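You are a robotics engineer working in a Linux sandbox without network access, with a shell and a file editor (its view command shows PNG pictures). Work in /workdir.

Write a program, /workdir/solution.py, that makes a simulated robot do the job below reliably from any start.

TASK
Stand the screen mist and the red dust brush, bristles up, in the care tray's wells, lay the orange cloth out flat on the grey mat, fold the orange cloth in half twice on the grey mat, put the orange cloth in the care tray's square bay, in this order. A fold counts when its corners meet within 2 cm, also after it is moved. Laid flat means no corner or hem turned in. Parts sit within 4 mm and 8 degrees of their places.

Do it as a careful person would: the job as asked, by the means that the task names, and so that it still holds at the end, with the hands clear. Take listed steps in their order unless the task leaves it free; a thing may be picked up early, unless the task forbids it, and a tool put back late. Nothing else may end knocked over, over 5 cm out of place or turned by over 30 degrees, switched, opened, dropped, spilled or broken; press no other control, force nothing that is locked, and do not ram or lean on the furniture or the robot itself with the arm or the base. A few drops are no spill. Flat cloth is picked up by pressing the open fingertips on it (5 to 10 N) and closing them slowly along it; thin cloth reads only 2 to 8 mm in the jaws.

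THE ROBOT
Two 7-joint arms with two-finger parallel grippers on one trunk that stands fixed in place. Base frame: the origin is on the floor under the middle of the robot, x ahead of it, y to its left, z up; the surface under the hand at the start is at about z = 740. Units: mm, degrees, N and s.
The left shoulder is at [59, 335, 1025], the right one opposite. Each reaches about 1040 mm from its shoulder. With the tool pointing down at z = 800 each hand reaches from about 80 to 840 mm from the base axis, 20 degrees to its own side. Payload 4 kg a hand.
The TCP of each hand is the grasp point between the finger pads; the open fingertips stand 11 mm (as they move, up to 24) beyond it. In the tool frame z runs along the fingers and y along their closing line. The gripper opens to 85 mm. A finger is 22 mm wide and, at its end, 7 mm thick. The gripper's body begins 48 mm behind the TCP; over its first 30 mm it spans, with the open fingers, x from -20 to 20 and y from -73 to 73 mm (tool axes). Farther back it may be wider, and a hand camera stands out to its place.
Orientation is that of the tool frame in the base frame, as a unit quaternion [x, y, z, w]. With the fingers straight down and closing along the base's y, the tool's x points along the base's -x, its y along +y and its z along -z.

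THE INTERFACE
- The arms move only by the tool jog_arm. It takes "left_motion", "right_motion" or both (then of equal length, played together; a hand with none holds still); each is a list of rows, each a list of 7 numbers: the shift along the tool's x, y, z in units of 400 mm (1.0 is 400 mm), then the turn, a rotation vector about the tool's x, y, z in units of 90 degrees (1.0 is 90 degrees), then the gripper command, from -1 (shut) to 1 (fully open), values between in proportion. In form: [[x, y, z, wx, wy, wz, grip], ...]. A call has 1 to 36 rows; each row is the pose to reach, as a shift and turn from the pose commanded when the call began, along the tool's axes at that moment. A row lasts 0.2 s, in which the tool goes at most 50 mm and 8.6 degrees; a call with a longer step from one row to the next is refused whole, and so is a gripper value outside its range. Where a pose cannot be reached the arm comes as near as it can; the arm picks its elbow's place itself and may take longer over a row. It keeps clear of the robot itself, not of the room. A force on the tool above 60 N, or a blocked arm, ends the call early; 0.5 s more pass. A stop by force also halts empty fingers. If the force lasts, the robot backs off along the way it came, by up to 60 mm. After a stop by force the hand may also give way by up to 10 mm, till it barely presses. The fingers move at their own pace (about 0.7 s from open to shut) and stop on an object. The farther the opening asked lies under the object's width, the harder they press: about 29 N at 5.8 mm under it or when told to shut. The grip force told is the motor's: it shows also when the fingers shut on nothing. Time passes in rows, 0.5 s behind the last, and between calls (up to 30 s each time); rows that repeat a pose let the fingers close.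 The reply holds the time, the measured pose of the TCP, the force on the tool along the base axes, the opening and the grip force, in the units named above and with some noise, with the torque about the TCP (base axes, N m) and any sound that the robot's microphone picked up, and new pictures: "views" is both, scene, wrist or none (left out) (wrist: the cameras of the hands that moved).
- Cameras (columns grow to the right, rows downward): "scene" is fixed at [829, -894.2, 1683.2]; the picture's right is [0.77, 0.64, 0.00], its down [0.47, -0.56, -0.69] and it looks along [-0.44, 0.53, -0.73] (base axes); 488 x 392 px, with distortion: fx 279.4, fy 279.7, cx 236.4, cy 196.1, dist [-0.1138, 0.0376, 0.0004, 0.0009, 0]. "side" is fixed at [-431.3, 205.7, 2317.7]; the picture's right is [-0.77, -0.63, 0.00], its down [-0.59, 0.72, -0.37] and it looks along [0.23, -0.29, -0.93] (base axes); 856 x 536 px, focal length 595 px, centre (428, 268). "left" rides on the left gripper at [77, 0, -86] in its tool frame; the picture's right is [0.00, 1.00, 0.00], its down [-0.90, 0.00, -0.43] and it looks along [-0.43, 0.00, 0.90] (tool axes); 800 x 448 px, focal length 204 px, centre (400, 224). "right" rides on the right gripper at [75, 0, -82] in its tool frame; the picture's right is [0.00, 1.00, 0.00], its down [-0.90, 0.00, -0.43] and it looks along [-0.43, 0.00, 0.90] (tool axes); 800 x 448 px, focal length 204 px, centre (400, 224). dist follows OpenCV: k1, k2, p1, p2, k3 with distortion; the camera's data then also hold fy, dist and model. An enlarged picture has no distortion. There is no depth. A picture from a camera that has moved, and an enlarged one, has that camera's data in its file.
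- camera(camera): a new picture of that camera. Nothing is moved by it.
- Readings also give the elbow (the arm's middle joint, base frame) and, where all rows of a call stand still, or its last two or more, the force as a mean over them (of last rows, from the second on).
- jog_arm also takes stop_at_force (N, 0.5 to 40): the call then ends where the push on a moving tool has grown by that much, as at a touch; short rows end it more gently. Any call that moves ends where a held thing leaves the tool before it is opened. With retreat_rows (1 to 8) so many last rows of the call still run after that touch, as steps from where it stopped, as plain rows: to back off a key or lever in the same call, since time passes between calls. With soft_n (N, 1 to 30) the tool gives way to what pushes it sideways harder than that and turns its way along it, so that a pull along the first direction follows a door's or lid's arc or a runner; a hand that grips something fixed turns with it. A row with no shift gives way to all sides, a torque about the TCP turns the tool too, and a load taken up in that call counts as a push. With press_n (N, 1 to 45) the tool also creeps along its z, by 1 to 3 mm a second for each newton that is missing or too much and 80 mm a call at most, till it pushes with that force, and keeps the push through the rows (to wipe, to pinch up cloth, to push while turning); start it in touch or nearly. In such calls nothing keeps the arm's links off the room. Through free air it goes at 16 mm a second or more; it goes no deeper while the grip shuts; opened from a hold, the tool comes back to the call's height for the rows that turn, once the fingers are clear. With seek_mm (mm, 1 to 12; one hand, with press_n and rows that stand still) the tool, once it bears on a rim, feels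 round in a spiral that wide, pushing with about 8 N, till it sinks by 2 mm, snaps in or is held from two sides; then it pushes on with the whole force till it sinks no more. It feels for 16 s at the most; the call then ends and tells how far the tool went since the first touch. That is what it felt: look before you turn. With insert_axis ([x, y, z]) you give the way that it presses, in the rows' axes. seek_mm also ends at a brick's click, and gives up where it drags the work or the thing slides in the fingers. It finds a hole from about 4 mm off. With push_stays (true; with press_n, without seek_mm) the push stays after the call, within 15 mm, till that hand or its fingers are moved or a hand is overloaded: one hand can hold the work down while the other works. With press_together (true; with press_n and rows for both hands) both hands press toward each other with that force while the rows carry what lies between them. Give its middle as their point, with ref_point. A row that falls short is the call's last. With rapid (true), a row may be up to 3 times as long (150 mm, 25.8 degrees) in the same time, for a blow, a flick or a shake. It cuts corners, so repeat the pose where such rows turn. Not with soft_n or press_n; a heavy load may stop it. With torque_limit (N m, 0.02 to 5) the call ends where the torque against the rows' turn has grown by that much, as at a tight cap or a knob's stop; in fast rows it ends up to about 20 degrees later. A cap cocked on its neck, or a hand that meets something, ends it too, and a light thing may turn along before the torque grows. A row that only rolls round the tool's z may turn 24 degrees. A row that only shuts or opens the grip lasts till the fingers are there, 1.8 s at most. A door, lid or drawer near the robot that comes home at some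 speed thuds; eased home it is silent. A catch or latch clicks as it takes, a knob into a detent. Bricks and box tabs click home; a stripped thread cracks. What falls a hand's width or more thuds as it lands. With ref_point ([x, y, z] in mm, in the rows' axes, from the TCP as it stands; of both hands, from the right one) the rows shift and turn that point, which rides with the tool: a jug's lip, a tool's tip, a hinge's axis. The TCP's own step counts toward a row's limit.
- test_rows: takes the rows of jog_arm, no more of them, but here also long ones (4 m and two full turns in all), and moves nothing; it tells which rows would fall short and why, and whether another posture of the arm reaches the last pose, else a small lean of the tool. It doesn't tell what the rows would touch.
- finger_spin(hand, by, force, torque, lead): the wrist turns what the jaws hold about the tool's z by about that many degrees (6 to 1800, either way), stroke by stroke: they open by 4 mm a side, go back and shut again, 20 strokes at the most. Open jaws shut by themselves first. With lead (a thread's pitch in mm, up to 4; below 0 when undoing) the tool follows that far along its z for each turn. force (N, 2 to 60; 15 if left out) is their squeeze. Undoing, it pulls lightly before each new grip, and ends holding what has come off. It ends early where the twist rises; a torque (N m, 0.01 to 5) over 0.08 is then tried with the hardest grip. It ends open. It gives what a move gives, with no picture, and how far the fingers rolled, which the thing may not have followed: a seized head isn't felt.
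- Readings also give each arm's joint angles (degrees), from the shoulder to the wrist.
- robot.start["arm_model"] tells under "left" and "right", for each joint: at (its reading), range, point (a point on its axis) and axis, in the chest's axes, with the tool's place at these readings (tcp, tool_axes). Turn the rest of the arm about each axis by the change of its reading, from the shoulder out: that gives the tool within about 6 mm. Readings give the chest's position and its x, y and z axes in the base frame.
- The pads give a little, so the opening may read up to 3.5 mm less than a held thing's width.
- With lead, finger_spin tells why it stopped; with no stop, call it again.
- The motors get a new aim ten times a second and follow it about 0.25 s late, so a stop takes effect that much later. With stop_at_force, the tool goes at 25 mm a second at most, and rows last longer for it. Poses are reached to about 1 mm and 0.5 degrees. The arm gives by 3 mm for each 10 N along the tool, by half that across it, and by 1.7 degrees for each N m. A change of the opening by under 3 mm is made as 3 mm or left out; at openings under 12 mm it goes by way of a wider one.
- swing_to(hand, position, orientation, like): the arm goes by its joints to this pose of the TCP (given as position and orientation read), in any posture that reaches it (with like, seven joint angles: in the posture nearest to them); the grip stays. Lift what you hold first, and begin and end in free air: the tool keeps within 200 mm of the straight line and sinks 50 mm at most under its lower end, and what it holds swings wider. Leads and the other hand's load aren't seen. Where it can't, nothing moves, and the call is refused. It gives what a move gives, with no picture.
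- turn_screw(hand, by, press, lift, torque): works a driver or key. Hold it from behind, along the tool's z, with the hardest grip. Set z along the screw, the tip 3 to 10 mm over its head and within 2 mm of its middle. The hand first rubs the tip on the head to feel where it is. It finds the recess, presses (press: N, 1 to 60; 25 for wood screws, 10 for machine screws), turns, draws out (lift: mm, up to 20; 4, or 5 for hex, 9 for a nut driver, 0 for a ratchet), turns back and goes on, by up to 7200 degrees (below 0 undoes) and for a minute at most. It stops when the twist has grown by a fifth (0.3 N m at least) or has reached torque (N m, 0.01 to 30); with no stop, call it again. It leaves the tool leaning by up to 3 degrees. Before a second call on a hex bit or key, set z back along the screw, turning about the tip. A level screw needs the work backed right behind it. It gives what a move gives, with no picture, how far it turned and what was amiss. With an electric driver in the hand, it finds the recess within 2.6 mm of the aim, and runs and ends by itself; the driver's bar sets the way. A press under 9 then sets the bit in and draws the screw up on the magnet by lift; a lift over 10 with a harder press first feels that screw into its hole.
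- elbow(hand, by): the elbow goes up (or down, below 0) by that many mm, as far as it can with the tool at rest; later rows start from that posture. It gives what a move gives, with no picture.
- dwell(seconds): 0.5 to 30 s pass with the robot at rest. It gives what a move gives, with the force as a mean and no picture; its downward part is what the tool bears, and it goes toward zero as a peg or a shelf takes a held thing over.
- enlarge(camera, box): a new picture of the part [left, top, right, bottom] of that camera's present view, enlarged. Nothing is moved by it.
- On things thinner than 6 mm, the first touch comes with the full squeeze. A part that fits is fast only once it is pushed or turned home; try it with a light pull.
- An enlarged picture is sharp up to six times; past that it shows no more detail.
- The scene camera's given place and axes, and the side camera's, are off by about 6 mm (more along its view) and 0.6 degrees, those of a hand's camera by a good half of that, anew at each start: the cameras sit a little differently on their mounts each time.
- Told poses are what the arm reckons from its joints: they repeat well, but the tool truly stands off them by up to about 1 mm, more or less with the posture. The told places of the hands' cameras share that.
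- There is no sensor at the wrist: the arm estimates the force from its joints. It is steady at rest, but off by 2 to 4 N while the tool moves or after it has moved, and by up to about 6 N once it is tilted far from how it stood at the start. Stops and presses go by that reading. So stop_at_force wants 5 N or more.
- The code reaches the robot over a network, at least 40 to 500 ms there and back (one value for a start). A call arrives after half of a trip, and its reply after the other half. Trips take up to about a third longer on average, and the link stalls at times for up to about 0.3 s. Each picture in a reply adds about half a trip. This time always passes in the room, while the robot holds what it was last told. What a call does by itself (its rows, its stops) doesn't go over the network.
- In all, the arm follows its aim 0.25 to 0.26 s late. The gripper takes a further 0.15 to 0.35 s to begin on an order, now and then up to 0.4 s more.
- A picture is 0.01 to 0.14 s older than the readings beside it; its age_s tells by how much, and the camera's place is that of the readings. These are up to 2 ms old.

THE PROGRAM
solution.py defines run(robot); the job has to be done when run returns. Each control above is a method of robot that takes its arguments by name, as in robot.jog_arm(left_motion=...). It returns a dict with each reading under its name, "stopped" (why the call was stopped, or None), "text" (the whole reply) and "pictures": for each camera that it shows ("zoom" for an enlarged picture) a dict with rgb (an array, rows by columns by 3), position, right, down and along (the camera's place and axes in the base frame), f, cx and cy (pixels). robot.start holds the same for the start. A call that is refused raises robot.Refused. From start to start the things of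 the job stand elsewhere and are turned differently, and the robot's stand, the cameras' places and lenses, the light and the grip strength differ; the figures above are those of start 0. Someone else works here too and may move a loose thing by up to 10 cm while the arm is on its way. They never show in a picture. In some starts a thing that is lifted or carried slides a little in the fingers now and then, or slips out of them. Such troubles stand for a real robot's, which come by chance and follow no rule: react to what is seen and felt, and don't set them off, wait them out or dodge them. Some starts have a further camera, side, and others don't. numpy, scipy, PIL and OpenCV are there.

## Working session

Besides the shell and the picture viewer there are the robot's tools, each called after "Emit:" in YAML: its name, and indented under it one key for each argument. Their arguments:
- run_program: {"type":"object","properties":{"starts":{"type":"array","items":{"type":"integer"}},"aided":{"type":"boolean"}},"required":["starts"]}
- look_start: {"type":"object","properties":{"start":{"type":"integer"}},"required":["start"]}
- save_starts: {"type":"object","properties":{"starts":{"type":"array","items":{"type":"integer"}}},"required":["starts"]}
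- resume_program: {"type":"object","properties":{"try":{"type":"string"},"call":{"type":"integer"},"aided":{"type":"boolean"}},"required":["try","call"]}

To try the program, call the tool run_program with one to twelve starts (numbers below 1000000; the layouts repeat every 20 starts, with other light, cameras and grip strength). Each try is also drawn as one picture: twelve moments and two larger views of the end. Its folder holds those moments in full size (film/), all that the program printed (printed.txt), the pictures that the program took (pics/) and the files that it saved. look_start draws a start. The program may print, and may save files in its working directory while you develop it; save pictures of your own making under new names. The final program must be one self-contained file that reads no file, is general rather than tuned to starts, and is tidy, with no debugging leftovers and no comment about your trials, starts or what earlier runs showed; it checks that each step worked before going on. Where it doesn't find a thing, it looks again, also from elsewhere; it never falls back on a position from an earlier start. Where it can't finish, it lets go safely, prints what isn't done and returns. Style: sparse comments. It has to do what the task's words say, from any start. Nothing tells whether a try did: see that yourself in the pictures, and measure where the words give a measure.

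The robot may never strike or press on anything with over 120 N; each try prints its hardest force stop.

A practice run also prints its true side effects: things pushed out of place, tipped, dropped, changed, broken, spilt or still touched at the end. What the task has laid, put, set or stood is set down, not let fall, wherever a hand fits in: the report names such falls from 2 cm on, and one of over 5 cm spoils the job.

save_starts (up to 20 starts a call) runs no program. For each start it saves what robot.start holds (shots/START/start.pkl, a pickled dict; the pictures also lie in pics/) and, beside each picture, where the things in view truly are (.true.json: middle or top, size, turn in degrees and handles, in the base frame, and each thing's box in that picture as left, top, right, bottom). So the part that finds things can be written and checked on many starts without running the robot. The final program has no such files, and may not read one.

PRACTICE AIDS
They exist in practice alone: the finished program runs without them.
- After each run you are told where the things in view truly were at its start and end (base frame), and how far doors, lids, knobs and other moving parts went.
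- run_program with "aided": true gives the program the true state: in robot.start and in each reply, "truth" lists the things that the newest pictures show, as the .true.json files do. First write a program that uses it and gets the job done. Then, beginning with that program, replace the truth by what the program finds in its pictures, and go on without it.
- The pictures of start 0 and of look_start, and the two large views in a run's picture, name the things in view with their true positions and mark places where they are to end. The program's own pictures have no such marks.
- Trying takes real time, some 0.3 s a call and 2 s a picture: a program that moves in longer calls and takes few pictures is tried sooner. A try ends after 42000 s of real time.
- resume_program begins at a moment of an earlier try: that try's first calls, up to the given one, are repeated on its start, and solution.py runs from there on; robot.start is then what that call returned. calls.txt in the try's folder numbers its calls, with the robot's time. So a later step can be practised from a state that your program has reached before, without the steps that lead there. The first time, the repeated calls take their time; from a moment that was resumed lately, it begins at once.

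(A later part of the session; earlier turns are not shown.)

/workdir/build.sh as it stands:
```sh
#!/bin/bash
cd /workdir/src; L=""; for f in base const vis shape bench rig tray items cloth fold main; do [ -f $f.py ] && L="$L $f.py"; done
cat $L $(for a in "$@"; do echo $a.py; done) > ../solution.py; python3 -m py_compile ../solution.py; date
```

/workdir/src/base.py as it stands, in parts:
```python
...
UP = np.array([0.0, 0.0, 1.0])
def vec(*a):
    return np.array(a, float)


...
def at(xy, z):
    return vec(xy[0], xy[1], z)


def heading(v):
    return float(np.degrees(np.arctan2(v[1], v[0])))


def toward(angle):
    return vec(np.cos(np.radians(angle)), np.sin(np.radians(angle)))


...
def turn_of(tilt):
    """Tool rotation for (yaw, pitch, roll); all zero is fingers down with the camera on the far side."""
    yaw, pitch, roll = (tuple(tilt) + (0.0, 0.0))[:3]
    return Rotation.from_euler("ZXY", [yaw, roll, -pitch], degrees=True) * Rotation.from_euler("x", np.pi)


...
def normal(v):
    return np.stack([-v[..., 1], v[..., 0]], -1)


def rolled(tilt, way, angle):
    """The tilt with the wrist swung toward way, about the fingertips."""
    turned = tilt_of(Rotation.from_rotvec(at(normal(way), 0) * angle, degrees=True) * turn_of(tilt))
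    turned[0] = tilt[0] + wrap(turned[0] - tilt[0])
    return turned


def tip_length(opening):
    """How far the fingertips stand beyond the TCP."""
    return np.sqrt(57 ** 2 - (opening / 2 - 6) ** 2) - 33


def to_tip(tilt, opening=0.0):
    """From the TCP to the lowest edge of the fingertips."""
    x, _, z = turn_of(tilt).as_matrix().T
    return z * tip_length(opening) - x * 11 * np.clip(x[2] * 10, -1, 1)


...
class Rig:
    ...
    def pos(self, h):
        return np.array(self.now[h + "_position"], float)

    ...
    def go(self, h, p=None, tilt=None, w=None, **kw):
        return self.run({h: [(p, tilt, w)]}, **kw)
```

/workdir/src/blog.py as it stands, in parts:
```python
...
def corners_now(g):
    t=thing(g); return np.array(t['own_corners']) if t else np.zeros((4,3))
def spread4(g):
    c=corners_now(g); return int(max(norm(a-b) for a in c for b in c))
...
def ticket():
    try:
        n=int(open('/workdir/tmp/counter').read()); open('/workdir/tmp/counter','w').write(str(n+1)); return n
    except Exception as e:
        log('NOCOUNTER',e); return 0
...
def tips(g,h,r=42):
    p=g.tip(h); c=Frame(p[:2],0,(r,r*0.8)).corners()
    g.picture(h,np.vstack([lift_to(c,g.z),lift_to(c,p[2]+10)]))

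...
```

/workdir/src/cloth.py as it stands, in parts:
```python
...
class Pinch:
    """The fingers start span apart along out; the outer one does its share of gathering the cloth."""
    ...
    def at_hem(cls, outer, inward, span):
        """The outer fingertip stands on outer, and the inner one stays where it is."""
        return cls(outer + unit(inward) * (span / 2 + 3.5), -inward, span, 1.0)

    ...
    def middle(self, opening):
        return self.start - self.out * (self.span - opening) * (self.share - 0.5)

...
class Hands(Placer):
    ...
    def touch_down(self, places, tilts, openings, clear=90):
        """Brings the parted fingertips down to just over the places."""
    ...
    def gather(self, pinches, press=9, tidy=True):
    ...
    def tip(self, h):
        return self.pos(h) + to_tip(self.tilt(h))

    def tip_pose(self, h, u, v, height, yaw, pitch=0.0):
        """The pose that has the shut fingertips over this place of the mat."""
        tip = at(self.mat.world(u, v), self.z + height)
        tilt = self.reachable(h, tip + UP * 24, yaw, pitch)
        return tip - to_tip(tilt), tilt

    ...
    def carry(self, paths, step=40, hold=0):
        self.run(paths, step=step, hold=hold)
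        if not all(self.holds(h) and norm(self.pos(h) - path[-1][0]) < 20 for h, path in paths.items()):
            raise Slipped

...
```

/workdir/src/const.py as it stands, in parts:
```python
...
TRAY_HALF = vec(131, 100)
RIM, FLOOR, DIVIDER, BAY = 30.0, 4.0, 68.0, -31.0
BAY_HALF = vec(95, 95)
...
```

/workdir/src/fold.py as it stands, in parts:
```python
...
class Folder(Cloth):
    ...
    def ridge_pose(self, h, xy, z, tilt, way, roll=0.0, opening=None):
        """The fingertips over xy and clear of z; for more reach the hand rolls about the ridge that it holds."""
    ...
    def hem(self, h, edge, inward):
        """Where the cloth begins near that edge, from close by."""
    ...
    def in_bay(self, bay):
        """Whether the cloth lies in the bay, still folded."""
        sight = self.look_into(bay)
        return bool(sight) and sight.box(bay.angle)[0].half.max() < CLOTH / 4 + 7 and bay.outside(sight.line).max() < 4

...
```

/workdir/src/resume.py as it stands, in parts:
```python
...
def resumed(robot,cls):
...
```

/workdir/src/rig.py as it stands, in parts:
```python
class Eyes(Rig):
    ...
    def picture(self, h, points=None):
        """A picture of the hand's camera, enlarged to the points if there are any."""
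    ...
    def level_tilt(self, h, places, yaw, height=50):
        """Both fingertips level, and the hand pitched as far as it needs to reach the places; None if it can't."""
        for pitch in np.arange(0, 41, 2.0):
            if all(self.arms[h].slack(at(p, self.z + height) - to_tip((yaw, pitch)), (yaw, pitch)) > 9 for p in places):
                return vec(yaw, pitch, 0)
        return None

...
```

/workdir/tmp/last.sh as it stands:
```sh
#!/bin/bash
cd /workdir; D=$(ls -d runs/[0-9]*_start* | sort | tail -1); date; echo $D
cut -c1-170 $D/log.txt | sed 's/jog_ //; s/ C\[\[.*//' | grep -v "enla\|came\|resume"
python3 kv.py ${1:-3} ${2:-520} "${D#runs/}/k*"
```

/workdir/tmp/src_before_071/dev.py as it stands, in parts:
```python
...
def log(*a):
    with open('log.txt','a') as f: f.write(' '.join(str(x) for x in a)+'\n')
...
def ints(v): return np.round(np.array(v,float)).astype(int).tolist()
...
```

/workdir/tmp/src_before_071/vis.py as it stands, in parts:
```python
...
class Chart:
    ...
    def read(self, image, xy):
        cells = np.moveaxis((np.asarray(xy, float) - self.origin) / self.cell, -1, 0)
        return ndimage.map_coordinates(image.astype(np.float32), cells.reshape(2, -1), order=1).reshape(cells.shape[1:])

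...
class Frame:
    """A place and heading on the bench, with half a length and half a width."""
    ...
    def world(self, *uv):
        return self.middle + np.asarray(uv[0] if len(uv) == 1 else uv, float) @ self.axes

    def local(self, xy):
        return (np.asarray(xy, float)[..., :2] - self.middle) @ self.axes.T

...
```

```bash
cd /workdir && cat tmp/tow.py; python3 tmp/tow.py 071 | cut -c1-150 | head -120
```

```text
import re,glob,sys,numpy as np,ast
for d in sorted(sum([glob.glob(f'runs/{r}_start*') for r in sys.argv[1:]],[])):
    L=open(d+'/log.txt').read().split('\n'); tray=None; on=False
    for i,l in enumerate(L):
        if l.startswith('TRAY'): tray=np.array([float(x) for x in re.findall(r'-?[\d.]+',l)[:2]])
        if 'PINCH left' in l and any('stow' in x for x in L[i:i+12]): on=True; print(d,'bay',tray+(-31,0))
        if on and l.startswith('#') and ' C[[' in l:
            c=np.array(ast.literal_eval(re.search(r' C(\[\[.*\]\])',l)[1]),float); m=re.search(r'\| l (\S+) (\S+) (w\S+)',l)
            if m and ('carry' in l or 'lay_down' in l or 'gather' in l): print('  ',l.split()[0],l.split()[3][:14].ljust(14),(np.array(ast.literal_eval(m[1]))-np.r_[tray+(-31,0),740]).astype(int).tolist(),m[3],'sp',int(max(np.linalg.norm(a-b) for a in c for b in c)),str((c-np.r_[tray+(-31,0),740]).astype(int).tolist()).replace(' ',''))
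        if l.startswith('BAY'): on=False; print('  ',l[:70])
runs/071_start102 bay [506.1 314.9]
   #307 gather<pinch   [-122, -352, 26] w2.9 sp 12 [[-4,-466,1],[-5,-463,6],[-16,-462,1],[-7,-458,1]]
   #308 gather<pinch   [-122, -352, 42] w2.9 sp 12 [[-5,-465,1],[-6,-462,6],[-17,-461,1],[-8,-457,1]]
   #309 carry<stow     [-128, -289, 47] w2.9 sp 9 [[-76,-442,1],[-76,-440,6],[-83,-436,1],[-74,-435,1]]
   #310 carry<stow     [-126, -168, 64] w2.9 sp 9 [[-137,-327,2],[-135,-325,6],[-142,-320,1],[-133,-323,1]]
   #311 carry<stow     [-112, -89, 88] w2.9 sp 9 [[-144,-235,1],[-142,-234,6],[-148,-228,1],[-140,-232,1]]
   #312 carry<stow     [-92, -23, 88] w2.9 sp 9 [[-146,-166,2],[-144,-166,4],[-150,-159,1],[-142,-164,1]]
   #313 carry<stow     [-50, 25, 76] w2.9 sp 10 [[-140,-102,4],[-141,-101,9],[-142,-95,1],[-136,-102,2]]
   #314 carry<lay_down [32, 48, 53] w2.9 sp 18 [[-103,-28,33],[-101,-31,35],[-107,-14,37],[-104,-25,34]]
   #315 carry<lay_down [41, 57, 42] w3.2 sp 21 [[-95,-30,26],[-94,-33,27],[-100,-14,34],[-99,-25,29]]
   #316 lay_down<stow  [73, 87, 92] w40.3 sp 22 [[-95,-31,26],[-93,-34,27],[-100,-14,34],[-99,-25,30]]
   BAY False [ 9.7 -0.7] 12.4 [-16, 19] -14 out 10.6 spread 22 [[-95, -32
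runs/071_start104 bay [555.1 364.3]
   #264 gather<pinch   [-129, -364, 26] w1.9 sp 15 [[-18,-471,8],[-12,-464,12],[-10,-470,2],[-20,-471,1]]
   #265 gather<pinch   [-129, -363, 42] w1.9 sp 15 [[-15,-472,8],[-10,-465,11],[-9,-471,2],[-20,-471,1]]
   #266 carry<stow     [-129, -289, 47] w1.9 sp 23 [[-45,-432,9],[-39,-427,12],[-41,-438,2],[-51,-444,1]]
   #267 carry<stow     [-125, -170, 65] w1.9 sp 25 [[-80,-324,9],[-72,-320,12],[-78,-332,2],[-89,-335,1]]
   #268 carry<stow     [-112, -89, 87] w1.9 sp 26 [[-82,-237,9],[-74,-234,12],[-83,-246,2],[-94,-247,1]]
   #269 carry<stow     [-91, -24, 88] w1.9 sp 23 [[-82,-183,5],[-73,-182,7],[-83,-189,2],[-95,-189,1]]
   #270 carry<stow     [-50, 25, 78] w1.9 sp 36 [[-62,-139,33],[-55,-137,26],[-66,-140,6],[-78,-135,1]]
   #271 carry<lay_down [32, 47, 52] w1.9 sp 28 [[-56,-91,13],[-48,-93,16],[-66,-95,5],[-74,-89,5]]
   #272 carry<lay_down [41, 55, 41] w1.9 sp 29 [[-48,-85,13],[-40,-88,16],[-58,-90,5],[-67,-84,5]]
   #273 lay_down<stow  [73, 88, 94] w40.3 sp 28 [[-48,-85,13],[-39,-87,16],[-57,-89,5],[-65,-83,5]]
   BAY False [15.8  2.8] 19.3 [10, -8] 7 out 4.3 spread 28 [[-48, -85, 9]
runs/071_start105 bay [607.  265.5]
   #157 gather<pinch   [-125, -357, 26] w5.2 sp 8 [[-10,-468,3],[-10,-465,2],[-17,-469,1],[-15,-468,6]]
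   #158 gather<pinch   [-126, -357, 42] w2.3 sp 8 [[-15,-465,3],[-14,-463,2],[-22,-466,1],[-21,-465,6]]
   #159 carry<stow     [-128, -290, 46] w2.3 sp 8 [[-86,-439,3],[-85,-437,2],[-93,-436,1],[-91,-436,6]]
   #160 carry<stow     [-126, -169, 64] w2.3 sp 8 [[-131,-321,3],[-130,-320,2],[-137,-316,1],[-135,-315,7]]
   #161 carry<stow     [-111, -89, 87] w2.3 sp 10 [[-133,-228,3],[-136,-229,2],[-142,-225,1],[-136,-221,8]]
   #162 carry<stow     [-92, -23, 87] w2.3 sp 9 [[-140,-161,2],[-142,-161,1],[-147,-155,1],[-141,-154,4]]
   #163 carry<stow     [-50, 24, 75] w2.3 sp 13 [[-122,-104,12],[-125,-103,6],[-126,-95,3],[-125,-97,14]]
   #164 carry<lay_down [33, 48, 53] w2.3 sp 9 [[-85,-49,6],[-89,-48,6],[-87,-40,5],[-84,-43,9]]
   #165 carry<lay_down [41, 55, 41] w3.2 sp 9 [[-80,-48,6],[-84,-47,6],[-82,-39,5],[-77,-43,11]]
   #166 lay_down<stow  [75, 88, 91] w40.8 sp 13 [[-76,-46,6],[-81,-45,6],[-80,-38,5],[-70,-38,11]]
   BAY False [0.  3.7] 17.6 [2, 19] -7 out 7.0 spread 13 [[-76, -47, 2], 
runs/071_start112 bay [556.6 314.2]
   #182 gather<pinch   [-118, -361, 27] w2.8 sp 13 [[-3,-467,4],[-1,-462,4],[-13,-467,1],[-6,-468,2]]
   #183 gather<pinch   [-118, -361, 41] w2.4 sp 11 [[-9,-465,4],[-6,-461,4],[-17,-464,1],[-12,-465,2]]
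   #184 carry<stow     [-127, -291, 46] w2.4 sp 12 [[-87,-437,4],[-80,-435,4],[-92,-435,1],[-88,-438,2]]
   #185 carry<stow     [-125, -169, 65] w2.4 sp 19 [[-130,-317,4],[-119,-314,3],[-138,-316,1],[-135,-320,2]]
   #186 carry<stow     [-112, -90, 87] w2.4 sp 24 [[-127,-224,4],[-114,-221,2],[-138,-222,1],[-136,-226,2]]
   #187 carry<stow     [-91, -23, 87] w2.4 sp 29 [[-134,-159,2],[-118,-159,1],[-147,-155,1],[-146,-159,2]]
   #188 carry<stow     [-49, 24, 77] w2.4 sp 34 [[-121,-105,16],[-111,-110,28],[-129,-98,1],[-128,-103,2]]
   #189 carry<lay_down [33, 47, 52] w2.4 sp 51 [[-86,-42,15],[-73,-55,8],[-95,-17,35],[-95,-22,38]]
   #190 carry<lay_down [41, 56, 41] w2.4 sp 52 [[-82,-37,12],[-67,-49,7],[-96,-13,31],[-96,-17,33]]
   #191 lay_down<stow  [73, 86, 93] w40.0 sp 53 [[-80,-34,11],[-66,-46,6],[-96,-9,30],[-96,-14,32]]
   BAY False [26.6  1.4] 25.9 [-9, 21] -9 out 7.0 spread 53 [[-81, -34, 7
runs/071_start113 bay [552.6 263.4]
   #244 gather<pinch   [-121, -361, 26] w5.8 sp 22 [[-13,-464,20],[-1,-464,15],[-1,-465,1],[-16,-467,1]]
   #245 gather<pinch   [-120, -361, 41] w2.9 sp 23 [[-14,-464,20],[-2,-463,16],[-1,-465,1],[-17,-467,1]]
   #246 carry<stow     [-127, -289, 47] w2.9 sp 22 [[-70,-426,20],[-60,-430,17],[-61,-433,1],[-73,-433,2]]
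   #247 carry<stow     [-126, -170, 64] w2.9 sp 23 [[-116,-312,21],[-108,-319,17],[-110,-323,1],[-121,-319,2]]
   #248 carry<stow     [-110, -90, 88] w2.9 sp 24 [[-117,-218,22],[-109,-227,17],[-113,-231,2],[-124,-225,2]]
   #249 carry<stow     [-92, -23, 89] w2.9 sp 18 [[-117,-162,13],[-110,-170,8],[-114,-169,1],[-124,-161,1]]
   #250 carry<stow     [-50, 24, 76] w2.9 sp 22 [[-98,-111,43],[-93,-120,40],[-98,-122,28],[-108,-112,25]]
   #251 carry<lay_down [32, 47, 52] w2.9 sp 28 [[-56,-59,27],[-57,-74,21],[-67,-74,6],[-73,-62,7]]
   #252 carry<lay_down [41, 55, 40] w2.9 sp 28 [[-47,-54,27],[-48,-69,21],[-58,-69,5],[-66,-58,7]]
   #253 lay_down<stow  [74, 87, 95] w40.0 sp 25 [[-44,-54,26],[-43,-65,20],[-53,-65,5],[-61,-54,7]]
   BAY True [11.   6.7] 40.9 [16, 11] 3 out 3.9 spread 25 [[-45, -54, 22]
runs/071_start114 bay [705.5 316.6]
   #278 gather<pinch   [-121, -360, 26] w2.4 sp 13 [[-8,-469,2],[-6,-469,3],[-7,-456,5],[-13,-467,1]]
   #279 gather<pinch   [-123, -360, 39] w2.4 sp 18 [[-8,-469,2],[-5,-468,3],[-6,-451,7],[-13,-467,1]]
   #280 carry<stow     [-127, -289, 44] w2.4 sp 50 [[-54,-450,1],[-41,-431,4],[-36,-408,6],[-57,-454,1]]
   #281 carry<stow     [-125, -170, 63] w2.4 sp 52 [[-94,-339,1],[-75,-321,4],[-65,-301,6],[-98,-342,1]]
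   #282 carry<stow     [-112, -89, 86] w2.4 sp 53 [[-101,-248,1],[-79,-234,4],[-67,-214,6],[-105,-251,1]]
   #283 carry<stow     [-91, -24, 87] w2.4 sp 57 [[-106,-192,1],[-79,-181,3],[-61,-163,5],[-110,-193,1]]
   #284 carry<stow     [-50, 25, 75] w2.4 sp 67 [[-91,-141,13],[-63,-133,27],[-43,-116,40],[-95,-136,2]]
   #285 carry<lay_down [33, 47, 50] w2.4 sp 59 [[-92,-71,24],[-64,-84,9],[-38,-79,10],[-94,-68,26]]
   #286 carry<lay_down [44, 57, 42] w2.4 sp 66 [[-87,-67,5],[-52,-78,7],[-26,-72,11],[-92,-65,5]]
   #287 lay_down<stow  [71, 87, 89] w40.2 sp 56 [[-86,-64,5],[-52,-77,7],[-37,-73,10],[-92,-61,5]]
   BAY False [33.2  0.6] 24.3 [0, -1] 0 out -3.7 spread 56 [[-86, -65, 1]
runs/071_start116 bay [553.4 267.1]
   #314 gather<pinch   [-118, -364, 26] w2.3 sp 18 [[-12,-452,1],[-4,-463,3],[-4,-468,4],[-10,-462,13]]
   #315 gather<pinch   [-119, -364, 40] w2.3 sp 18 [[-13,-452,1],[-5,-463,3],[-5,-468,4],[-11,-462,13]]
   #316 carry<stow     [-128, -290, 47] w2.3 sp 17 [[-84,-424,1],[-84,-437,3],[-87,-441,4],[-89,-433,13]]
   #317 carry<stow     [-127, -169, 63] w2.3 sp 15 [[-139,-310,1],[-144,-322,4],[-149,-322,4],[-147,-314,13]]
   #318 carry<stow     [-111, -90, 86] w2.3 sp 15 [[-149,-214,1],[-156,-225,4],[-161,-224,4],[-157,-217,13]]
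   #319 carry<stow     [-91, -24, 87] w2.3 sp 12 [[-141,-147,1],[-149,-156,4],[-151,-154,4],[-147,-148,12]]
   #320 carry<stow     [-50, 24, 75] w2.3 sp 13 [[-134,-85,1],[-145,-93,3],[-146,-91,3],[-142,-86,11]]
   #321 carry<lay_down [32, 47, 52] w2.3 sp 16 [[-95,-17,25],[-95,-28,27],[-93,-30,23],[-84,-29,24]]
   #322 carry<lay_down [43, 56, 42] w2.3 sp 23 [[-95,-12,8],[-94,-24,13],[-88,-25,11],[-77,-23,18]]
   #323 lay_down<stow  [73, 87, 90] w40.3 sp 22 [[-92,-9,5],[-93,-21,9],[-86,-22,9],[-76,-21,16]]
   BAY False [1.5 0.2] 18.3 [-4, 32] -15 out 12.0 spread 22 [[-92, -9, 1]
```

```bash
cd /workdir && cat > src/exp38.py <<'EOF'

def sp(g,tag,h='left'): 
    c=corners_now(g); log('SP',tag,spread4(g),ints(c-c.mean(0)*vec(1,1,0)-vec(0,0,740)),ints(c.mean(0)-g.tip(h)))
def run(robot):
    g=resumed(robot,Folder); n=ticket(); log('TICKET',n); H='left'
    g.tray=Frame((638,265.5),0,TRAY_HALF); bay=Frame(g.tray.world(BAY,0),0,BAY_HALF)
    span,d,press=[(72,16,9),(80,22,9),(60,10,9)][n]
    out=toward(-45); corner=vec(597.5,-204.5)
    g.go('right',vec(400,-480,1050),(0,12))
    place=corner-out*d; t=g.level_tilt(H,[place],-45); log('tilt',t)
    k=Pinch(place+to_tip(t)[:2]-turn_of(t).apply([0,0,tip_length(0)])[:2],normal(out),span,tilt=t)
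    if not g.touch_down({H:k.start},{H:k.tilt},{H:span}): return
    g.run({H:[(None,)]},hold=4,press_n=press); tips(g,H,60); sp(g,'press')
    g.run({H:[(None,None,w) for w in np.linspace(span,24,8)[1:]]},hold=1,press_n=press); tips(g,H,50); sp(g,'half')
    ok=g.gather({H:k},press,tidy=False); tips(g,H,50); sp(g,'grip')
    if not ok: return
    def pose(xy,z,w=None):
        return g.ridge_pose(H,xy,g.z+z,vec(-45,0,0),out,0,w)
    t0=g.tip(H)[:2]
    g.carry({H:[pose(t0-out*10,70)]},step=20); sp(g,'70'); g.picture('right',g.tip(H)+np.array([[a,b,c] for a in(-120,120) for b in(-120,120) for c in(-70,25)]))
    if spread4(g)>30: return
    g.carry({H:[pose(t0-out*90,170),pose(t0-out*130,250)]},step=20); sp(g,'250'); g.picture('right',g.tip(H)+np.array([[a,b,c] for a in(-120,120) for b in(-120,120) for c in(-250,25)]))
    g.carry({H:[pose(bay.world(-70,70),245)]},step=25,hold=1); sp(g,'over')
    for s,z in((-70,195),(-50,160),(0,90),(45,28),(58,8)):
        g.carry({H:[pose(bay.world(s,-s),z)]},step=20); sp(g,s)
    g.run({H:[(None,None,w) for w in(10,20,30,40,50,50)]}); sp(g,'open'); tips(g,H,90); g.go(H,g.pos(H)+UP*50,step=15); sp(g,'free')
    g.in_bay(bay)
EOF
./build.sh dev resume blog exp38 guard; echo 0 > tmp/counter
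```

```text
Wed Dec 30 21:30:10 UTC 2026
```

Emit:
resume_program:
  try: "071_start105"
  call: 153
  aided: true

```text
start 105: the program ran to its end; ended at 374 s after 12 calls; force stops 0; side effects: microfibre is still touched; picture: runs/077_start105/film.png
truly, at the start (base frame, mm): screen mist middle [437.0, 275.0, 785.0], turned -89.0 degrees; red dust brush middle [459.0, 194.0, 768.0], turned -158.0 degrees; orange cloth middle [517.0, -360.0, 763.0], its own corners [[518.0, -371.0, 740.0], [524.0, -463.0, 741.0], [520.0, -332.0, 779.0], [542.0, -256.0, 741.0]], 23% lying open; grey mat top [618.0, -45.0, 740.0], turned -90.0 degrees; care tray's square bay top [607.0, 265.0, 744.0], turned -90.0 degrees; care tray middle [638.0, 265.0, 755.0], turned -90.0 degrees; white charging lead middle [717.0, -410.0, 742.0]
truly, at the end (base frame, mm): screen mist middle [737.0, 323.0, 789.0], turned -88.0 degrees; red dust brush middle [737.0, 207.0, 772.0], turned -158.0 degrees; orange cloth middle [521.0, -131.0, 761.0], its own corners [[575.0, -181.0, 813.0], [575.0, -181.0, 812.0], [591.0, -198.0, 742.0], [571.0, -178.0, 816.0]], 25% lying open; grey mat top [618.0, -45.0, 740.0], turned -90.0 degrees; care tray's square bay top [607.0, 265.0, 744.0], turned -90.0 degrees; white charging lead middle [717.0, -410.0, 742.0]; small flat plug middle [816.0, -384.0, 744.0], turned -90.0 degrees; wide plug middle [817.0, -436.0, 744.0], turned -90.0 degrees; black charging lead middle [718.0, -534.0, 742.0]; round pin plug middle [820.0, -508.0, 744.0], turned -90.0 degrees; silver phone middle [951.0, -405.0, 772.0], turned -90.0 degrees
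```

```bash
cd /workdir && tmp/last.sh
```

```text
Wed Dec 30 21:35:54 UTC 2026
runs/077_start105
TICKET 0
#1 348.4s/9 run | r [400,-478,1051] [0,12,0] w85.2 F[0,-1,0]
tilt [-45.   8.   0.]
#2 351.3s/14 touch_down | l [584,-192,808] [-45,8,0] w72.4 F[1,0,0]
#3 352.8s/17 touch_down | l [585,-192,762] [-45,8,0] w72.4 F[1,1,-1]
#4 355.7s/23 run | l [587,-193,758] [-45,8,0] w69.5 F[-1,3,10] T-0.08 r-0.0
SP press 8 [[3, -1, 3], [3, 3, 2], [-4, -1, 1], [-2, 0, 7]] [12, -15, 11]
#6 359.9s/50 run | l [588,-193,765] [-45,9,0] w23.7 F[0,2,10] T0.05 r0.0
SP half 8 [[3, 1, 1], [1, -1, 1], [-4, -3, 1], [-1, 2, 5]] [10, -10, 2]
#8 368.5s/140 gather | l [588,-193,765] [-45,8,0] w5.6 F[1,2,9] T-0.10 r0.0
#9 370.5s/161 gather | l [585,-192,777] [-45,8,0] w2.0 F[1,1,-1]
SP grip 14 [[0, 0, 15], [1, -1, 14], [1, -1, 5], [-3, 3, 18]] [9, -9, 1]
#11 372.9s/187 carry | l [572,-178,835] [-45,3,0] w2.0 F[0,0,0]
SP 70 79 [[-3, 4, 73], [-3, 4, 72], [13, -14, 2], [-7, 6, 76]] [10, -10, -15]
```

View /workdir/tmp/a.png

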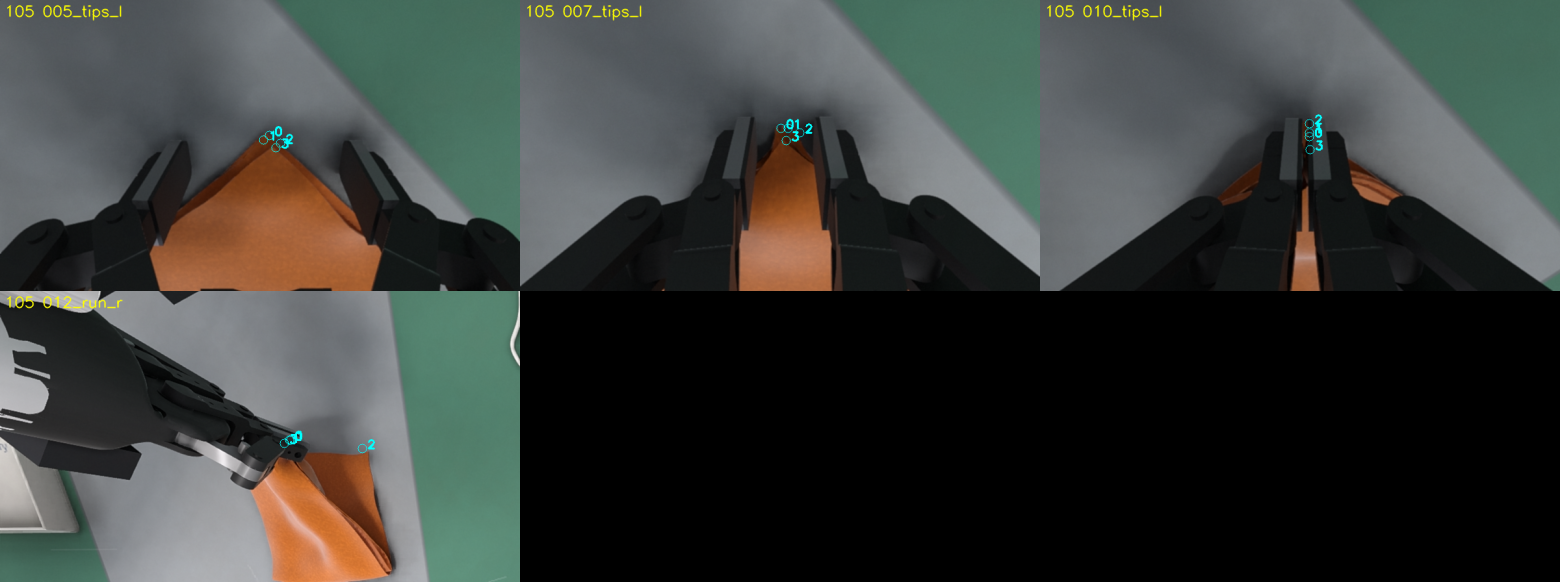

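```bash
cd /workdir && python3 - <<'EOF'
s=open('src/exp38.py').read()
s=s.replace("[(72,16,9),(80,22,9),(60,10,9)]","[(84,25,9),(80,22,14),(60,10,9)]")
s=s.replace("    g.go('right',vec(400,-480,1050),(0,12))\n","    g.run({'right':[(vec(600,-380,980),(90,10)),(at(corner+out*135,g.z+45),(135,35))]})\n    def low(): g.picture('right',g.tip(H)+np.array([[a,b,c] for a in(-32,32) for b in(-32,32) for c in(-12,25)]))\n")
s=s.replace("tips(g,H,60); sp(g,'press')","low(); sp(g,'press')")
s=s.replace("""    g.run({H:[(None,None,w) for w in np.linspace(span,24,8)[1:]]},hold=1,press_n=press); tips(g,H,50); sp(g,'half')
    ok=g.gather({H:k},press,tidy=False); tips(g,H,50); sp(g,'grip')
    if not ok: return
""","""    g.run({H:[(None,None,w) for w in np.linspace(span,36,8)[1:]]},hold=1,press_n=press); low(); sp(g,'half')
    g.run({H:[(None,None,w) for w in np.linspace(36,13,5)[1:]]},hold=1,press_n=press); low(); sp(g,'13')
    g.run({H:[(g.pos(H)+UP*1.0,None,13),(None,None,0)]},hold=4); low(); sp(g,'shut')
    g.grips[H]=k; g.go(H,g.pos(H)+UP*20,step=10,hold=1); low(); sp(g,'grip')
    g.go('right',at(corner+out*135,g.z+150),(120,30))
""")
open('src/exp38.py','w').write(s)
EOF
./build.sh dev resume blog exp38 guard; echo 0 > tmp/counter
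```

```text
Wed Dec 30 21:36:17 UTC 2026
```

Emit:
resume_program:
  try: "071_start105"
  call: 153
  aided: true

```text
start 105: the program ran to its end; ended at 404 s after 29 calls; force stops 0; side effects: none; picture: runs/078_start105/film.png
truly, at the start (base frame, mm): screen mist middle [437.0, 275.0, 785.0], turned -89.0 degrees; red dust brush middle [459.0, 194.0, 768.0], turned -158.0 degrees; orange cloth middle [517.0, -360.0, 763.0], its own corners [[518.0, -371.0, 740.0], [524.0, -463.0, 741.0], [520.0, -332.0, 779.0], [542.0, -256.0, 741.0]], 23% lying open; grey mat top [618.0, -45.0, 740.0], turned -90.0 degrees; care tray's square bay top [607.0, 265.0, 744.0], turned -90.0 degrees; care tray middle [638.0, 265.0, 755.0], turned -90.0 degrees; white charging lead middle [717.0, -410.0, 742.0]
truly, at the end (base frame, mm): screen mist middle [737.0, 323.0, 789.0], turned -88.0 degrees; red dust brush middle [737.0, 207.0, 772.0], turned -158.0 degrees; orange cloth middle [596.0, 251.0, 761.0], its own corners [[682.0, 209.0, 745.0], [679.0, 209.0, 746.0], [673.0, 203.0, 750.0], [666.0, 201.0, 749.0]], 20% lying open; grey mat top [618.0, -45.0, 740.0], turned -90.0 degrees; care tray's square bay top [607.0, 265.0, 744.0], turned -90.0 degrees; white charging lead middle [717.0, -410.0, 742.0]; small flat plug middle [816.0, -384.0, 744.0], turned -90.0 degrees; wide plug middle [817.0, -436.0, 744.0], turned -90.0 degrees; care tray middle [638.0, 265.0, 755.0], turned -90.0 degrees; black charging lead middle [718.0, -534.0, 742.0]; round pin plug middle [820.0, -508.0, 744.0], turned -90.0 degrees; silver phone middle [951.0, -405.0, 772.0], turned -90.0 degrees; wide plug middle [817.0, -560.0, 744.0], turned -90.0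 degrees; purple phone middle [933.0, -490.0, 772.0], turned -90.0 degrees; small flat plug middle [816.0, -632.0, 744.0], turned -90.0 degrees; white charging lead middle [718.0, -658.0, 742.0]
```

```bash
cd /workdir && tmp/last.sh
```

```text
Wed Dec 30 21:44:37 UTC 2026
runs/078_start105
TICKET 0
#1 350.9s/16 run | r [681,-311,808] [130,32,0] w85.2 F[1,-3,-1]
tilt [-45.   6.   0.]
#2 353.8s/22 touch_down | l [578,-186,804] [-45,6,0] w85.2 F[0,0,0]
#3 355.5s/29 touch_down | l [579,-186,756] [-45,6,0] w85.2 F[1,0,-2]
#4 358.1s/46 run | l [581,-188,753] [-45,6,0] w81.6 F[2,2,6] T-0.15 r0.2
SP press 8 [[3, -1, 3], [3, 3, 2], [-4, -1, 1], [-2, 0, 7]] [19, -21, 15]
#6 360.5s/65 run | l [581,-187,758] [-45,6,0] w68.4 F[0,2,2] T-0.17 r-0.0
SP half 8 [[3, -1, 3], [3, 2, 2], [-4, -2, 1], [-2, 0, 7]] [19, -21, 10]
#8 364.3s/101 run | l [585,-188,765] [-45,6,0] w12.0 F[1,1,9] T0.12 r0.0
SP 13 18 [[4, 0, 1], [4, -2, 0], [0, -4, 6], [-10, 6, 8]] [11, -14, 3]
#10 371.8s/180 run | l [583,-189,765] [-45,6,0] w4.4 F[1,-1,5]
SP shut 18 [[4, -1, 0], [4, -3, 0], [2, -3, 7], [-10, 7, 8]] [12, -12, 4]
#12 374.0s/205 run | l [582,-188,779] [-45,6,0] w4.4 F[1,1,1]
SP grip 17 [[3, -2, 14], [3, -3, 14], [2, -3, 21], [-9, 7, 22]] [13, -12, 3]
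#14 376.0s/225 run | r [692,-300,890] [120,30,0] w85.2 F[-1,-3,0]
#15 377.8s/238 carry | l [568,-174,834] [-45,3,0] w4.4 F[1,0,-1]
SP 70 18 [[3, -2, 69], [3, -3, 68], [2, -3, 75], [-9, 7, 77]] [9, -9, 2]
#17 381.8s/275 carry | l [484,-90,1014] [-45,0,0] w4.4 F[2,-2,-1]
SP 250 18 [[3, -1, 248], [3, -2, 248], [2, -3, 255], [-9, 7, 258]] [5, -5, 2]
#19 387.1s/325 carry | l [536,336,1008] [-45,0,0] w4.4 F[1,1,0]
SP over 18 [[3, -1, 242], [3, -2, 241], [2, -3, 248], [-9, 7, 251]] [5, -5, 1]
#20 388.6s/340 carry | l [537,334,958] [-45,0,0] w4.4 F[1,0,-1]
SP -70 17 [[3, -1, 192], [4, -2, 192], [2, -3, 199], [-8, 7, 201]] [5, -5, 2]
#21 390.2s/353 carry | l [557,316,924] [-45,0,0] w4.4 F[1,0,-1]
SP -50 18 [[3, -1, 158], [3, -2, 157], [2, -3, 164], [-9, 7, 167]] [5, -5, 1]
#22 392.2s/372 carry | l [606,266,855] [-45,0,0] w4.4 F[1,0,0]
SP 0 18 [[3, -1, 89], [3, -2, 88], [2, -3, 95], [-9, 7, 98]] [4, -5, 2]
#23 394.1s/393 carry | l [652,220,791] [-45,0,0] w4.4 F[1,0,0]
SP 45 18 [[3, -1, 25], [3, -2, 24], [2, -3, 31], [-9, 7, 34]] [5, -5, 1]
#24 395.5s/407 carry | l [665,208,773] [-45,0,0] w4.4 F[0,0,0]
SP 58 18 [[3, -1, 7], [3, -2, 6], [2, -3, 13], [-9, 7, 16]] [5, -5, 2]
#25 398.8s/437 run | l [666,208,773] [-45,0,0] w50.4 F[1,0,0]
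SP open 25 [[8, 4, 6], [6, 5, 7], [0, -2, 10], [-14, -8, 11]] [8, -3, -1]
#27 401.1s/451 run | l [665,208,823] [-45,0,0] w50.4 F[0,-1,-1]
SP free 18 [[7, 4, 5], [4, 4, 6], [-2, -2, 10], [-9, -4, 9]] [10, -2, -52]
#28 403.5s/455 look_into<in_bay | l [577,266,1001] [0,20,0] w85.2 F[1,0,-1]
BAY False [ 12.6 -17.4] 44.4 [-17, -16] 14 out 11.9 spread 18 [[75, -56, 1], [72, -56, 2], [66, -62, 6], [59, -64, 5]]
```

View /workdir/tmp/a.png

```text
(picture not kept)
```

```bash
cd /workdir && cat > src/exp39.py <<'EOF'

def sp(g,tag,h='left'): 
    c=corners_now(g); log('SP',tag,spread4(g),ints(c-c.mean(0)*vec(1,1,0)-vec(0,0,740)),ints(c.mean(0)-g.tip(h)))
def run(robot):
    g=resumed(robot,Folder); n=ticket(); log('TICKET',n); H='left'
    g.tray=Frame((638,265.5),0,TRAY_HALF); bay=Frame(g.tray.world(BAY,0),0,BAY_HALF)
    span,d,press=[(76,22,7),(80,26,5),(70,19,7)][n]
    out=toward(-45); corner=vec(597.5,-204.5)
    g.go('right',vec(430,-400,1000),(50,35))
    def eye(r=150): g.picture('right',g.tip(H)+np.array([[a,b,c] for a in(-r-60,r-60) for b in(-r-40,r-40) for c in(-50,25)]))
    place=corner-out*d; t=g.level_tilt(H,[place],-45); log('tilt',t)
    k=Pinch(place+to_tip(t)[:2]-turn_of(t).apply([0,0,tip_length(0)])[:2],normal(out),span,tilt=t)
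    if not g.touch_down({H:k.start},{H:k.tilt},{H:span}): return
    g.run({H:[(None,)]},hold=4,press_n=press); sp(g,'press')
    p=g.pos(H); z=turn_of(t).apply([0,0,1])
    g.run({H:[(p-z*(tip_length(min(span,w+4))-tip_length(span)),None,w) for w in np.arange(span-4,11,-4)]},hold=1,press_n=press); sp(g,'12'); tips(g,H,50)
    g.run({H:[(g.pos(H)+UP*1.5,None,0)]},hold=3); sp(g,'shut')
    g.grips[H]=k; g.go(H,g.pos(H)+UP*20,step=10,hold=1); sp(g,'grip')
    L=160; P0=place-out*L; P3=bay.world(-54,-54); P=np.array([P0,P0+out*100,P3-toward(45)*110,P3])
    path=[]
    for s in np.linspace(0,1,21)[1:]:
        r=np.array([(1-s)**3,3*s*(1-s)**2,3*s*s*(1-s),s**3])@P; a=heading(np.array([(1-s)**2,2*s*(1-s),s*s])@np.diff(P,axis=0))
        q=r+toward(a)*L; hgt=np.interp(bay.local(r)[1],(-300,-250,-150,-90,-54),(22,50,60,50,16))
        path.append(g.tip_pose(H,*g.mat.local(q),hgt,a,12))
    for i in range(0,20,5):
        g.carry({H:path[i:i+5]},step=20); sp(g,i); eye()
    g.run({H:[(None,None,w) for w in(10,20,30,40,50,60,60)]}); sp(g,'open'); tips(g,H,90); g.go(H,g.pos(H)+UP*50,step=15); sp(g,'free')
    g.in_bay(bay)
EOF
./build.sh dev resume blog exp39 guard; echo 0 > tmp/counter
```

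```text
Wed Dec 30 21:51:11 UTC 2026
```

Emit:
resume_program:
  try: "071_start105"
  call: 153
  aided: true

```text
start 105: the program ran to its end; ended at 391 s after 21 calls; force stops 0; side effects: none; picture: runs/079_start105/film.png
truly, at the start (base frame, mm): screen mist middle [437.0, 275.0, 785.0], turned -89.0 degrees; red dust brush middle [459.0, 194.0, 768.0], turned -158.0 degrees; orange cloth middle [517.0, -360.0, 763.0], its own corners [[518.0, -371.0, 740.0], [524.0, -463.0, 741.0], [520.0, -332.0, 779.0], [542.0, -256.0, 741.0]], 23% lying open; grey mat top [618.0, -45.0, 740.0], turned -90.0 degrees; care tray's square bay top [607.0, 265.0, 744.0], turned -90.0 degrees; care tray middle [638.0, 265.0, 755.0], turned -90.0 degrees; white charging lead middle [717.0, -410.0, 742.0]
truly, at the end (base frame, mm): screen mist middle [738.0, 324.0, 789.0], turned -88.0 degrees; red dust brush middle [738.0, 208.0, 772.0], turned -158.0 degrees; orange cloth middle [602.0, 292.0, 757.0], its own corners [[683.0, 340.0, 750.0], [683.0, 339.0, 752.0], [687.0, 332.0, 760.0], [686.0, 331.0, 772.0]], 19% lying open; grey mat top [618.0, -45.0, 740.0], turned -90.0 degrees; care tray's square bay top [608.0, 266.0, 744.0], turned -90.0 degrees; care tray middle [639.0, 266.0, 755.0], turned -90.0 degrees; white charging lead middle [717.0, -410.0, 742.0]; black charging lead middle [718.0, -534.0, 742.0]
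```

```bash
cd /workdir && tmp/last.sh 4 400
```

```text
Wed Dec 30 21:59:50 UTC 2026
runs/079_start105
TICKET 0
#1 349.0s/12 run | r [430,-400,1000] [50,35,0] w85.2 F[1,0,1]
tilt [-45.   6.   0.]
#2 351.9s/22 touch_down | l [581,-188,806] [-45,6,0] w76.4 F[-1,0,0]
#3 353.4s/28 touch_down | l [581,-188,760] [-45,6,0] w76.4 F[1,0,0]
#4 355.4s/37 run | l [581,-189,755] [-45,6,0] w76.8 F[-2,3,7] T-0.08 r-0.1
SP press 8 [[3, -1, 3], [3, 3, 2], [-4, -1, 1], [-2, 0, 7]] [19, -20, 13]
#5 360.3s/83 run | l [583,-189,765] [-45,6,0] w11.6 F[2,-1,6] T0.16 r-0.0
SP 12 18 [[2, 0, 1], [4, -2, 2], [-2, -3, 6], [-4, 4, 17]] [12, -15, 6]
#7 362.6s/110 run | l [583,-188,765] [-45,6,0] w4.0 F[1,0,5]
SP shut 16 [[2, 1, 1], [2, -2, 1], [0, -2, 6], [-4, 3, 15]] [14, -14, 5]
#8 364.2s/132 run | l [581,-189,780] [-45,6,0] w4.0 F[1,0,-1]
SP grip 17 [[1, 1, 15], [3, -2, 15], [0, -2, 21], [-5, 3, 30]] [14, -14, 5]
#9 369.3s/212 carry | l [548,88,789] [74,12,0] w4.0 F[2,0,0]
SP 0 16 [[-1, 1, 26], [0, 3, 26], [1, 1, 33], [0, -5, 40]] [5, 18, 8]
#11 372.4s/262 carry | l [514,178,814] [88,12,0] w4.0 F[1,0,-1]
SP 5 15 [[-1, 1, 50], [-1, 3, 51], [1, 1, 57], [1, -4, 65]] [1, 19, 8]
#13 376.0s/321 carry | l [544,288,825] [81,12,0] w4.0 F[0,0,0]
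SP 10 16 [[-1, 2, 61], [0, 2, 62], [1, 0, 68], [0, -4, 76]] [3, 19, 8]
#15 379.6s/383 carry | l [671,328,782] [45,12,0] w4.0 F[0,0,0]
SP 15 16 [[0, 2, 18], [2, 3, 19], [1, 0, 25], [-3, -4, 33]] [13, 13, 7]
#17 384.7s/437 run | l [671,328,782] [45,12,0] w60.1 F[1,1,1]
SP open 23 [[-2, 4, 10], [-2, 4, 12], [2, -4, 20], [1, -4, 32]] [18, 12, 2]
#19 387.8s/453 run | l [670,328,831] [45,12,0] w60.1 F[1,1,-1]
SP free 23 [[-2, 4, 10], [-2, 4, 12], [2, -4, 20], [1, -4, 32]] [19, 11, -47]
#20 390.1s/459 look_into<in_bay | l [577,265,1000] [0,20,0] w84.8 F[0,0,-1]
BAY False [ 8.2 -8.1] 63.3 [-12, 36] -20 out 11.9 spread 23 [[76, 74, 6], [76, 74, 8], [80, 66, 16], [79, 66, 28]]
```

View /workdir/tmp/a.png

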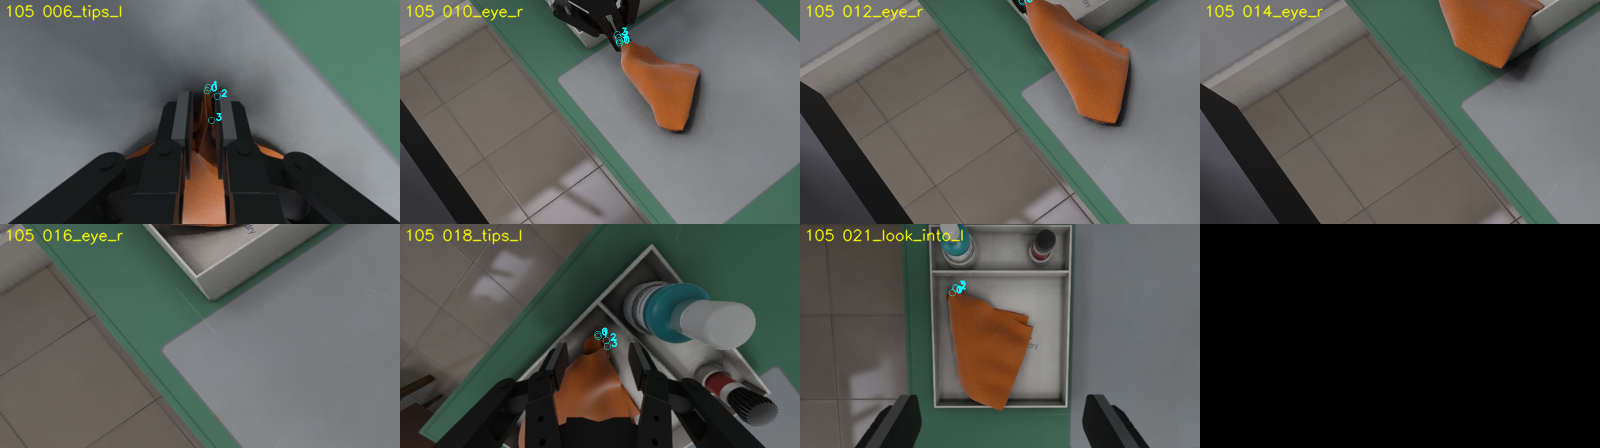

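```bash
cd /workdir && cat > src/exp40.py <<'EOF'

def sp(g,tag,h='left'): 
    c=corners_now(g); log('SP',tag,spread4(g),ints(c-c.mean(0)*vec(1,1,0)-vec(0,0,740)),ints(c.mean(0)-g.tip(h)))
def run(robot):
    g=resumed(robot,Folder); n=ticket(); log('TICKET',n); H='left'
    g.tray=Frame((638,265.5),0,TRAY_HALF); bay=Frame(g.tray.world(BAY,0),0,BAY_HALF)
    span,gap,roll,press=[(46,5,4.0,9),(36,5,5,9),(56,5,3.5,9)][n]
    out=toward(90); edge=vec(521,-54)
    g.run({'right':[(vec(660,-260,980),(100,20)),(vec(700,-130,g.z+60),(160,25))],'left':[(at(edge,g.z+70),(0,0),span)]})
    def eye(r=85,lo=-30): g.picture('right',g.tip(H)+np.array([[a,b,c] for a in(-r,r) for b in(-r-40,r-40) for c in(lo,25)]))
    edge=g.hem(H,edge,-out); log('edge',edge)
    k=Pinch.at_hem(edge+out*(gap+3.5),-out,span); k.tilt=rolled(vec(0,0,0),out,roll)
    if not g.touch_down({H:k.start},{H:k.tilt},{H:span},50): return
    g.run({H:[(None,)]},hold=4,press_n=press); sp(g,'press'); tips(g,H,60)
    p0=g.pos(H)
    g.run({H:[(p0+at(k.middle(w)-k.middle(span),0),None,w) for w in np.linspace(span,13,8)[1:]]},hold=1,press_n=press); sp(g,'13'); eye()
    g.run({H:[(g.pos(H)+UP*1.0-at(out,0)*5,None,0)]},hold=3); sp(g,'shut'); eye()
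    g.grips[H]=k; t0=g.tip(H)[:2]
    def pose(xy,z,a=0,w=None): return g.ridge_pose(H,xy,g.z+z,vec(a,0,0),toward(90+a),0,w)
    g.carry({H:[pose(t0+out*8,25)]},step=10); sp(g,'25'); eye()
    g.carry({H:[pose(t0+vec(25,50),60,-10)]},step=20); sp(g,'60'); eye(110,-60)
    g.go('right',vec(660,-160,g.z+170),(110,35))
    if spread4(g)>30: return
    for u,v,z,a in((-15,-150,72,-20),(5,-70,72,-12),(4,0,55,-3),(0,45,30,0),(0,56,12,0)):
        g.carry({H:[pose(bay.world(u,v),z,a)]},step=20); sp(g,v)
        if v in(-150,0): eye(130,-60)
    g.run({H:[pose(bay.world(0,56+w/4),12,0,w) for w in(10,20,30,36,36)]}); sp(g,'open'); tips(g,H,90); g.go(H,g.pos(H)+UP*50,step=15); sp(g,'free')
    g.in_bay(bay)
EOF
./build.sh dev resume blog exp40 guard; echo 0 > tmp/counter
```

```text
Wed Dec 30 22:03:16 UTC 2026
```

Emit:
resume_program:
  try: "071_start105"
  call: 153
  aided: true

```text
start 105: the program ran to its end; ended at 369 s after 15 calls; force stops 0; side effects: microfibre is still touched; picture: runs/080_start105/film.png
truly, at the start (base frame, mm): screen mist middle [437.0, 275.0, 785.0], turned -89.0 degrees; red dust brush middle [459.0, 194.0, 768.0], turned -158.0 degrees; orange cloth middle [517.0, -360.0, 763.0], its own corners [[518.0, -371.0, 740.0], [524.0, -463.0, 741.0], [520.0, -332.0, 779.0], [542.0, -256.0, 741.0]], 23% lying open; grey mat top [618.0, -45.0, 740.0], turned -90.0 degrees; care tray's square bay top [607.0, 265.0, 744.0], turned -90.0 degrees; care tray middle [638.0, 265.0, 755.0], turned -90.0 degrees; white charging lead middle [717.0, -410.0, 742.0]
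truly, at the end (base frame, mm): screen mist middle [737.0, 323.0, 789.0], turned -88.0 degrees; red dust brush middle [737.0, 207.0, 772.0], turned -158.0 degrees; orange cloth middle [548.0, -110.0, 764.0], its own corners [[634.0, -132.0, 741.0], [595.0, -199.0, 743.0], [590.0, -200.0, 741.0], [623.0, -132.0, 743.0]], 22% lying open; grey mat top [618.0, -45.0, 740.0], turned -90.0 degrees; care tray's square bay top [607.0, 265.0, 744.0], turned -90.0 degrees; white charging lead middle [717.0, -410.0, 742.0]; small flat plug middle [816.0, -384.0, 744.0], turned -90.0 degrees; care tray middle [638.0, 265.0, 755.0], turned -90.0 degrees; wide plug middle [817.0, -436.0, 744.0], turned -90.0 degrees; silver phone middle [951.0, -405.0, 772.0], turned -90.0 degrees; black charging lead middle [718.0, -534.0, 742.0]; round pin plug middle [820.0, -508.0, 744.0], turned -90.0 degrees; microscope work board middle [858.0, -15.0, 511.0], turned -90.0 degrees; purple phone middle [933.0, -490.0, 772.0], turned -90.0 degrees
```

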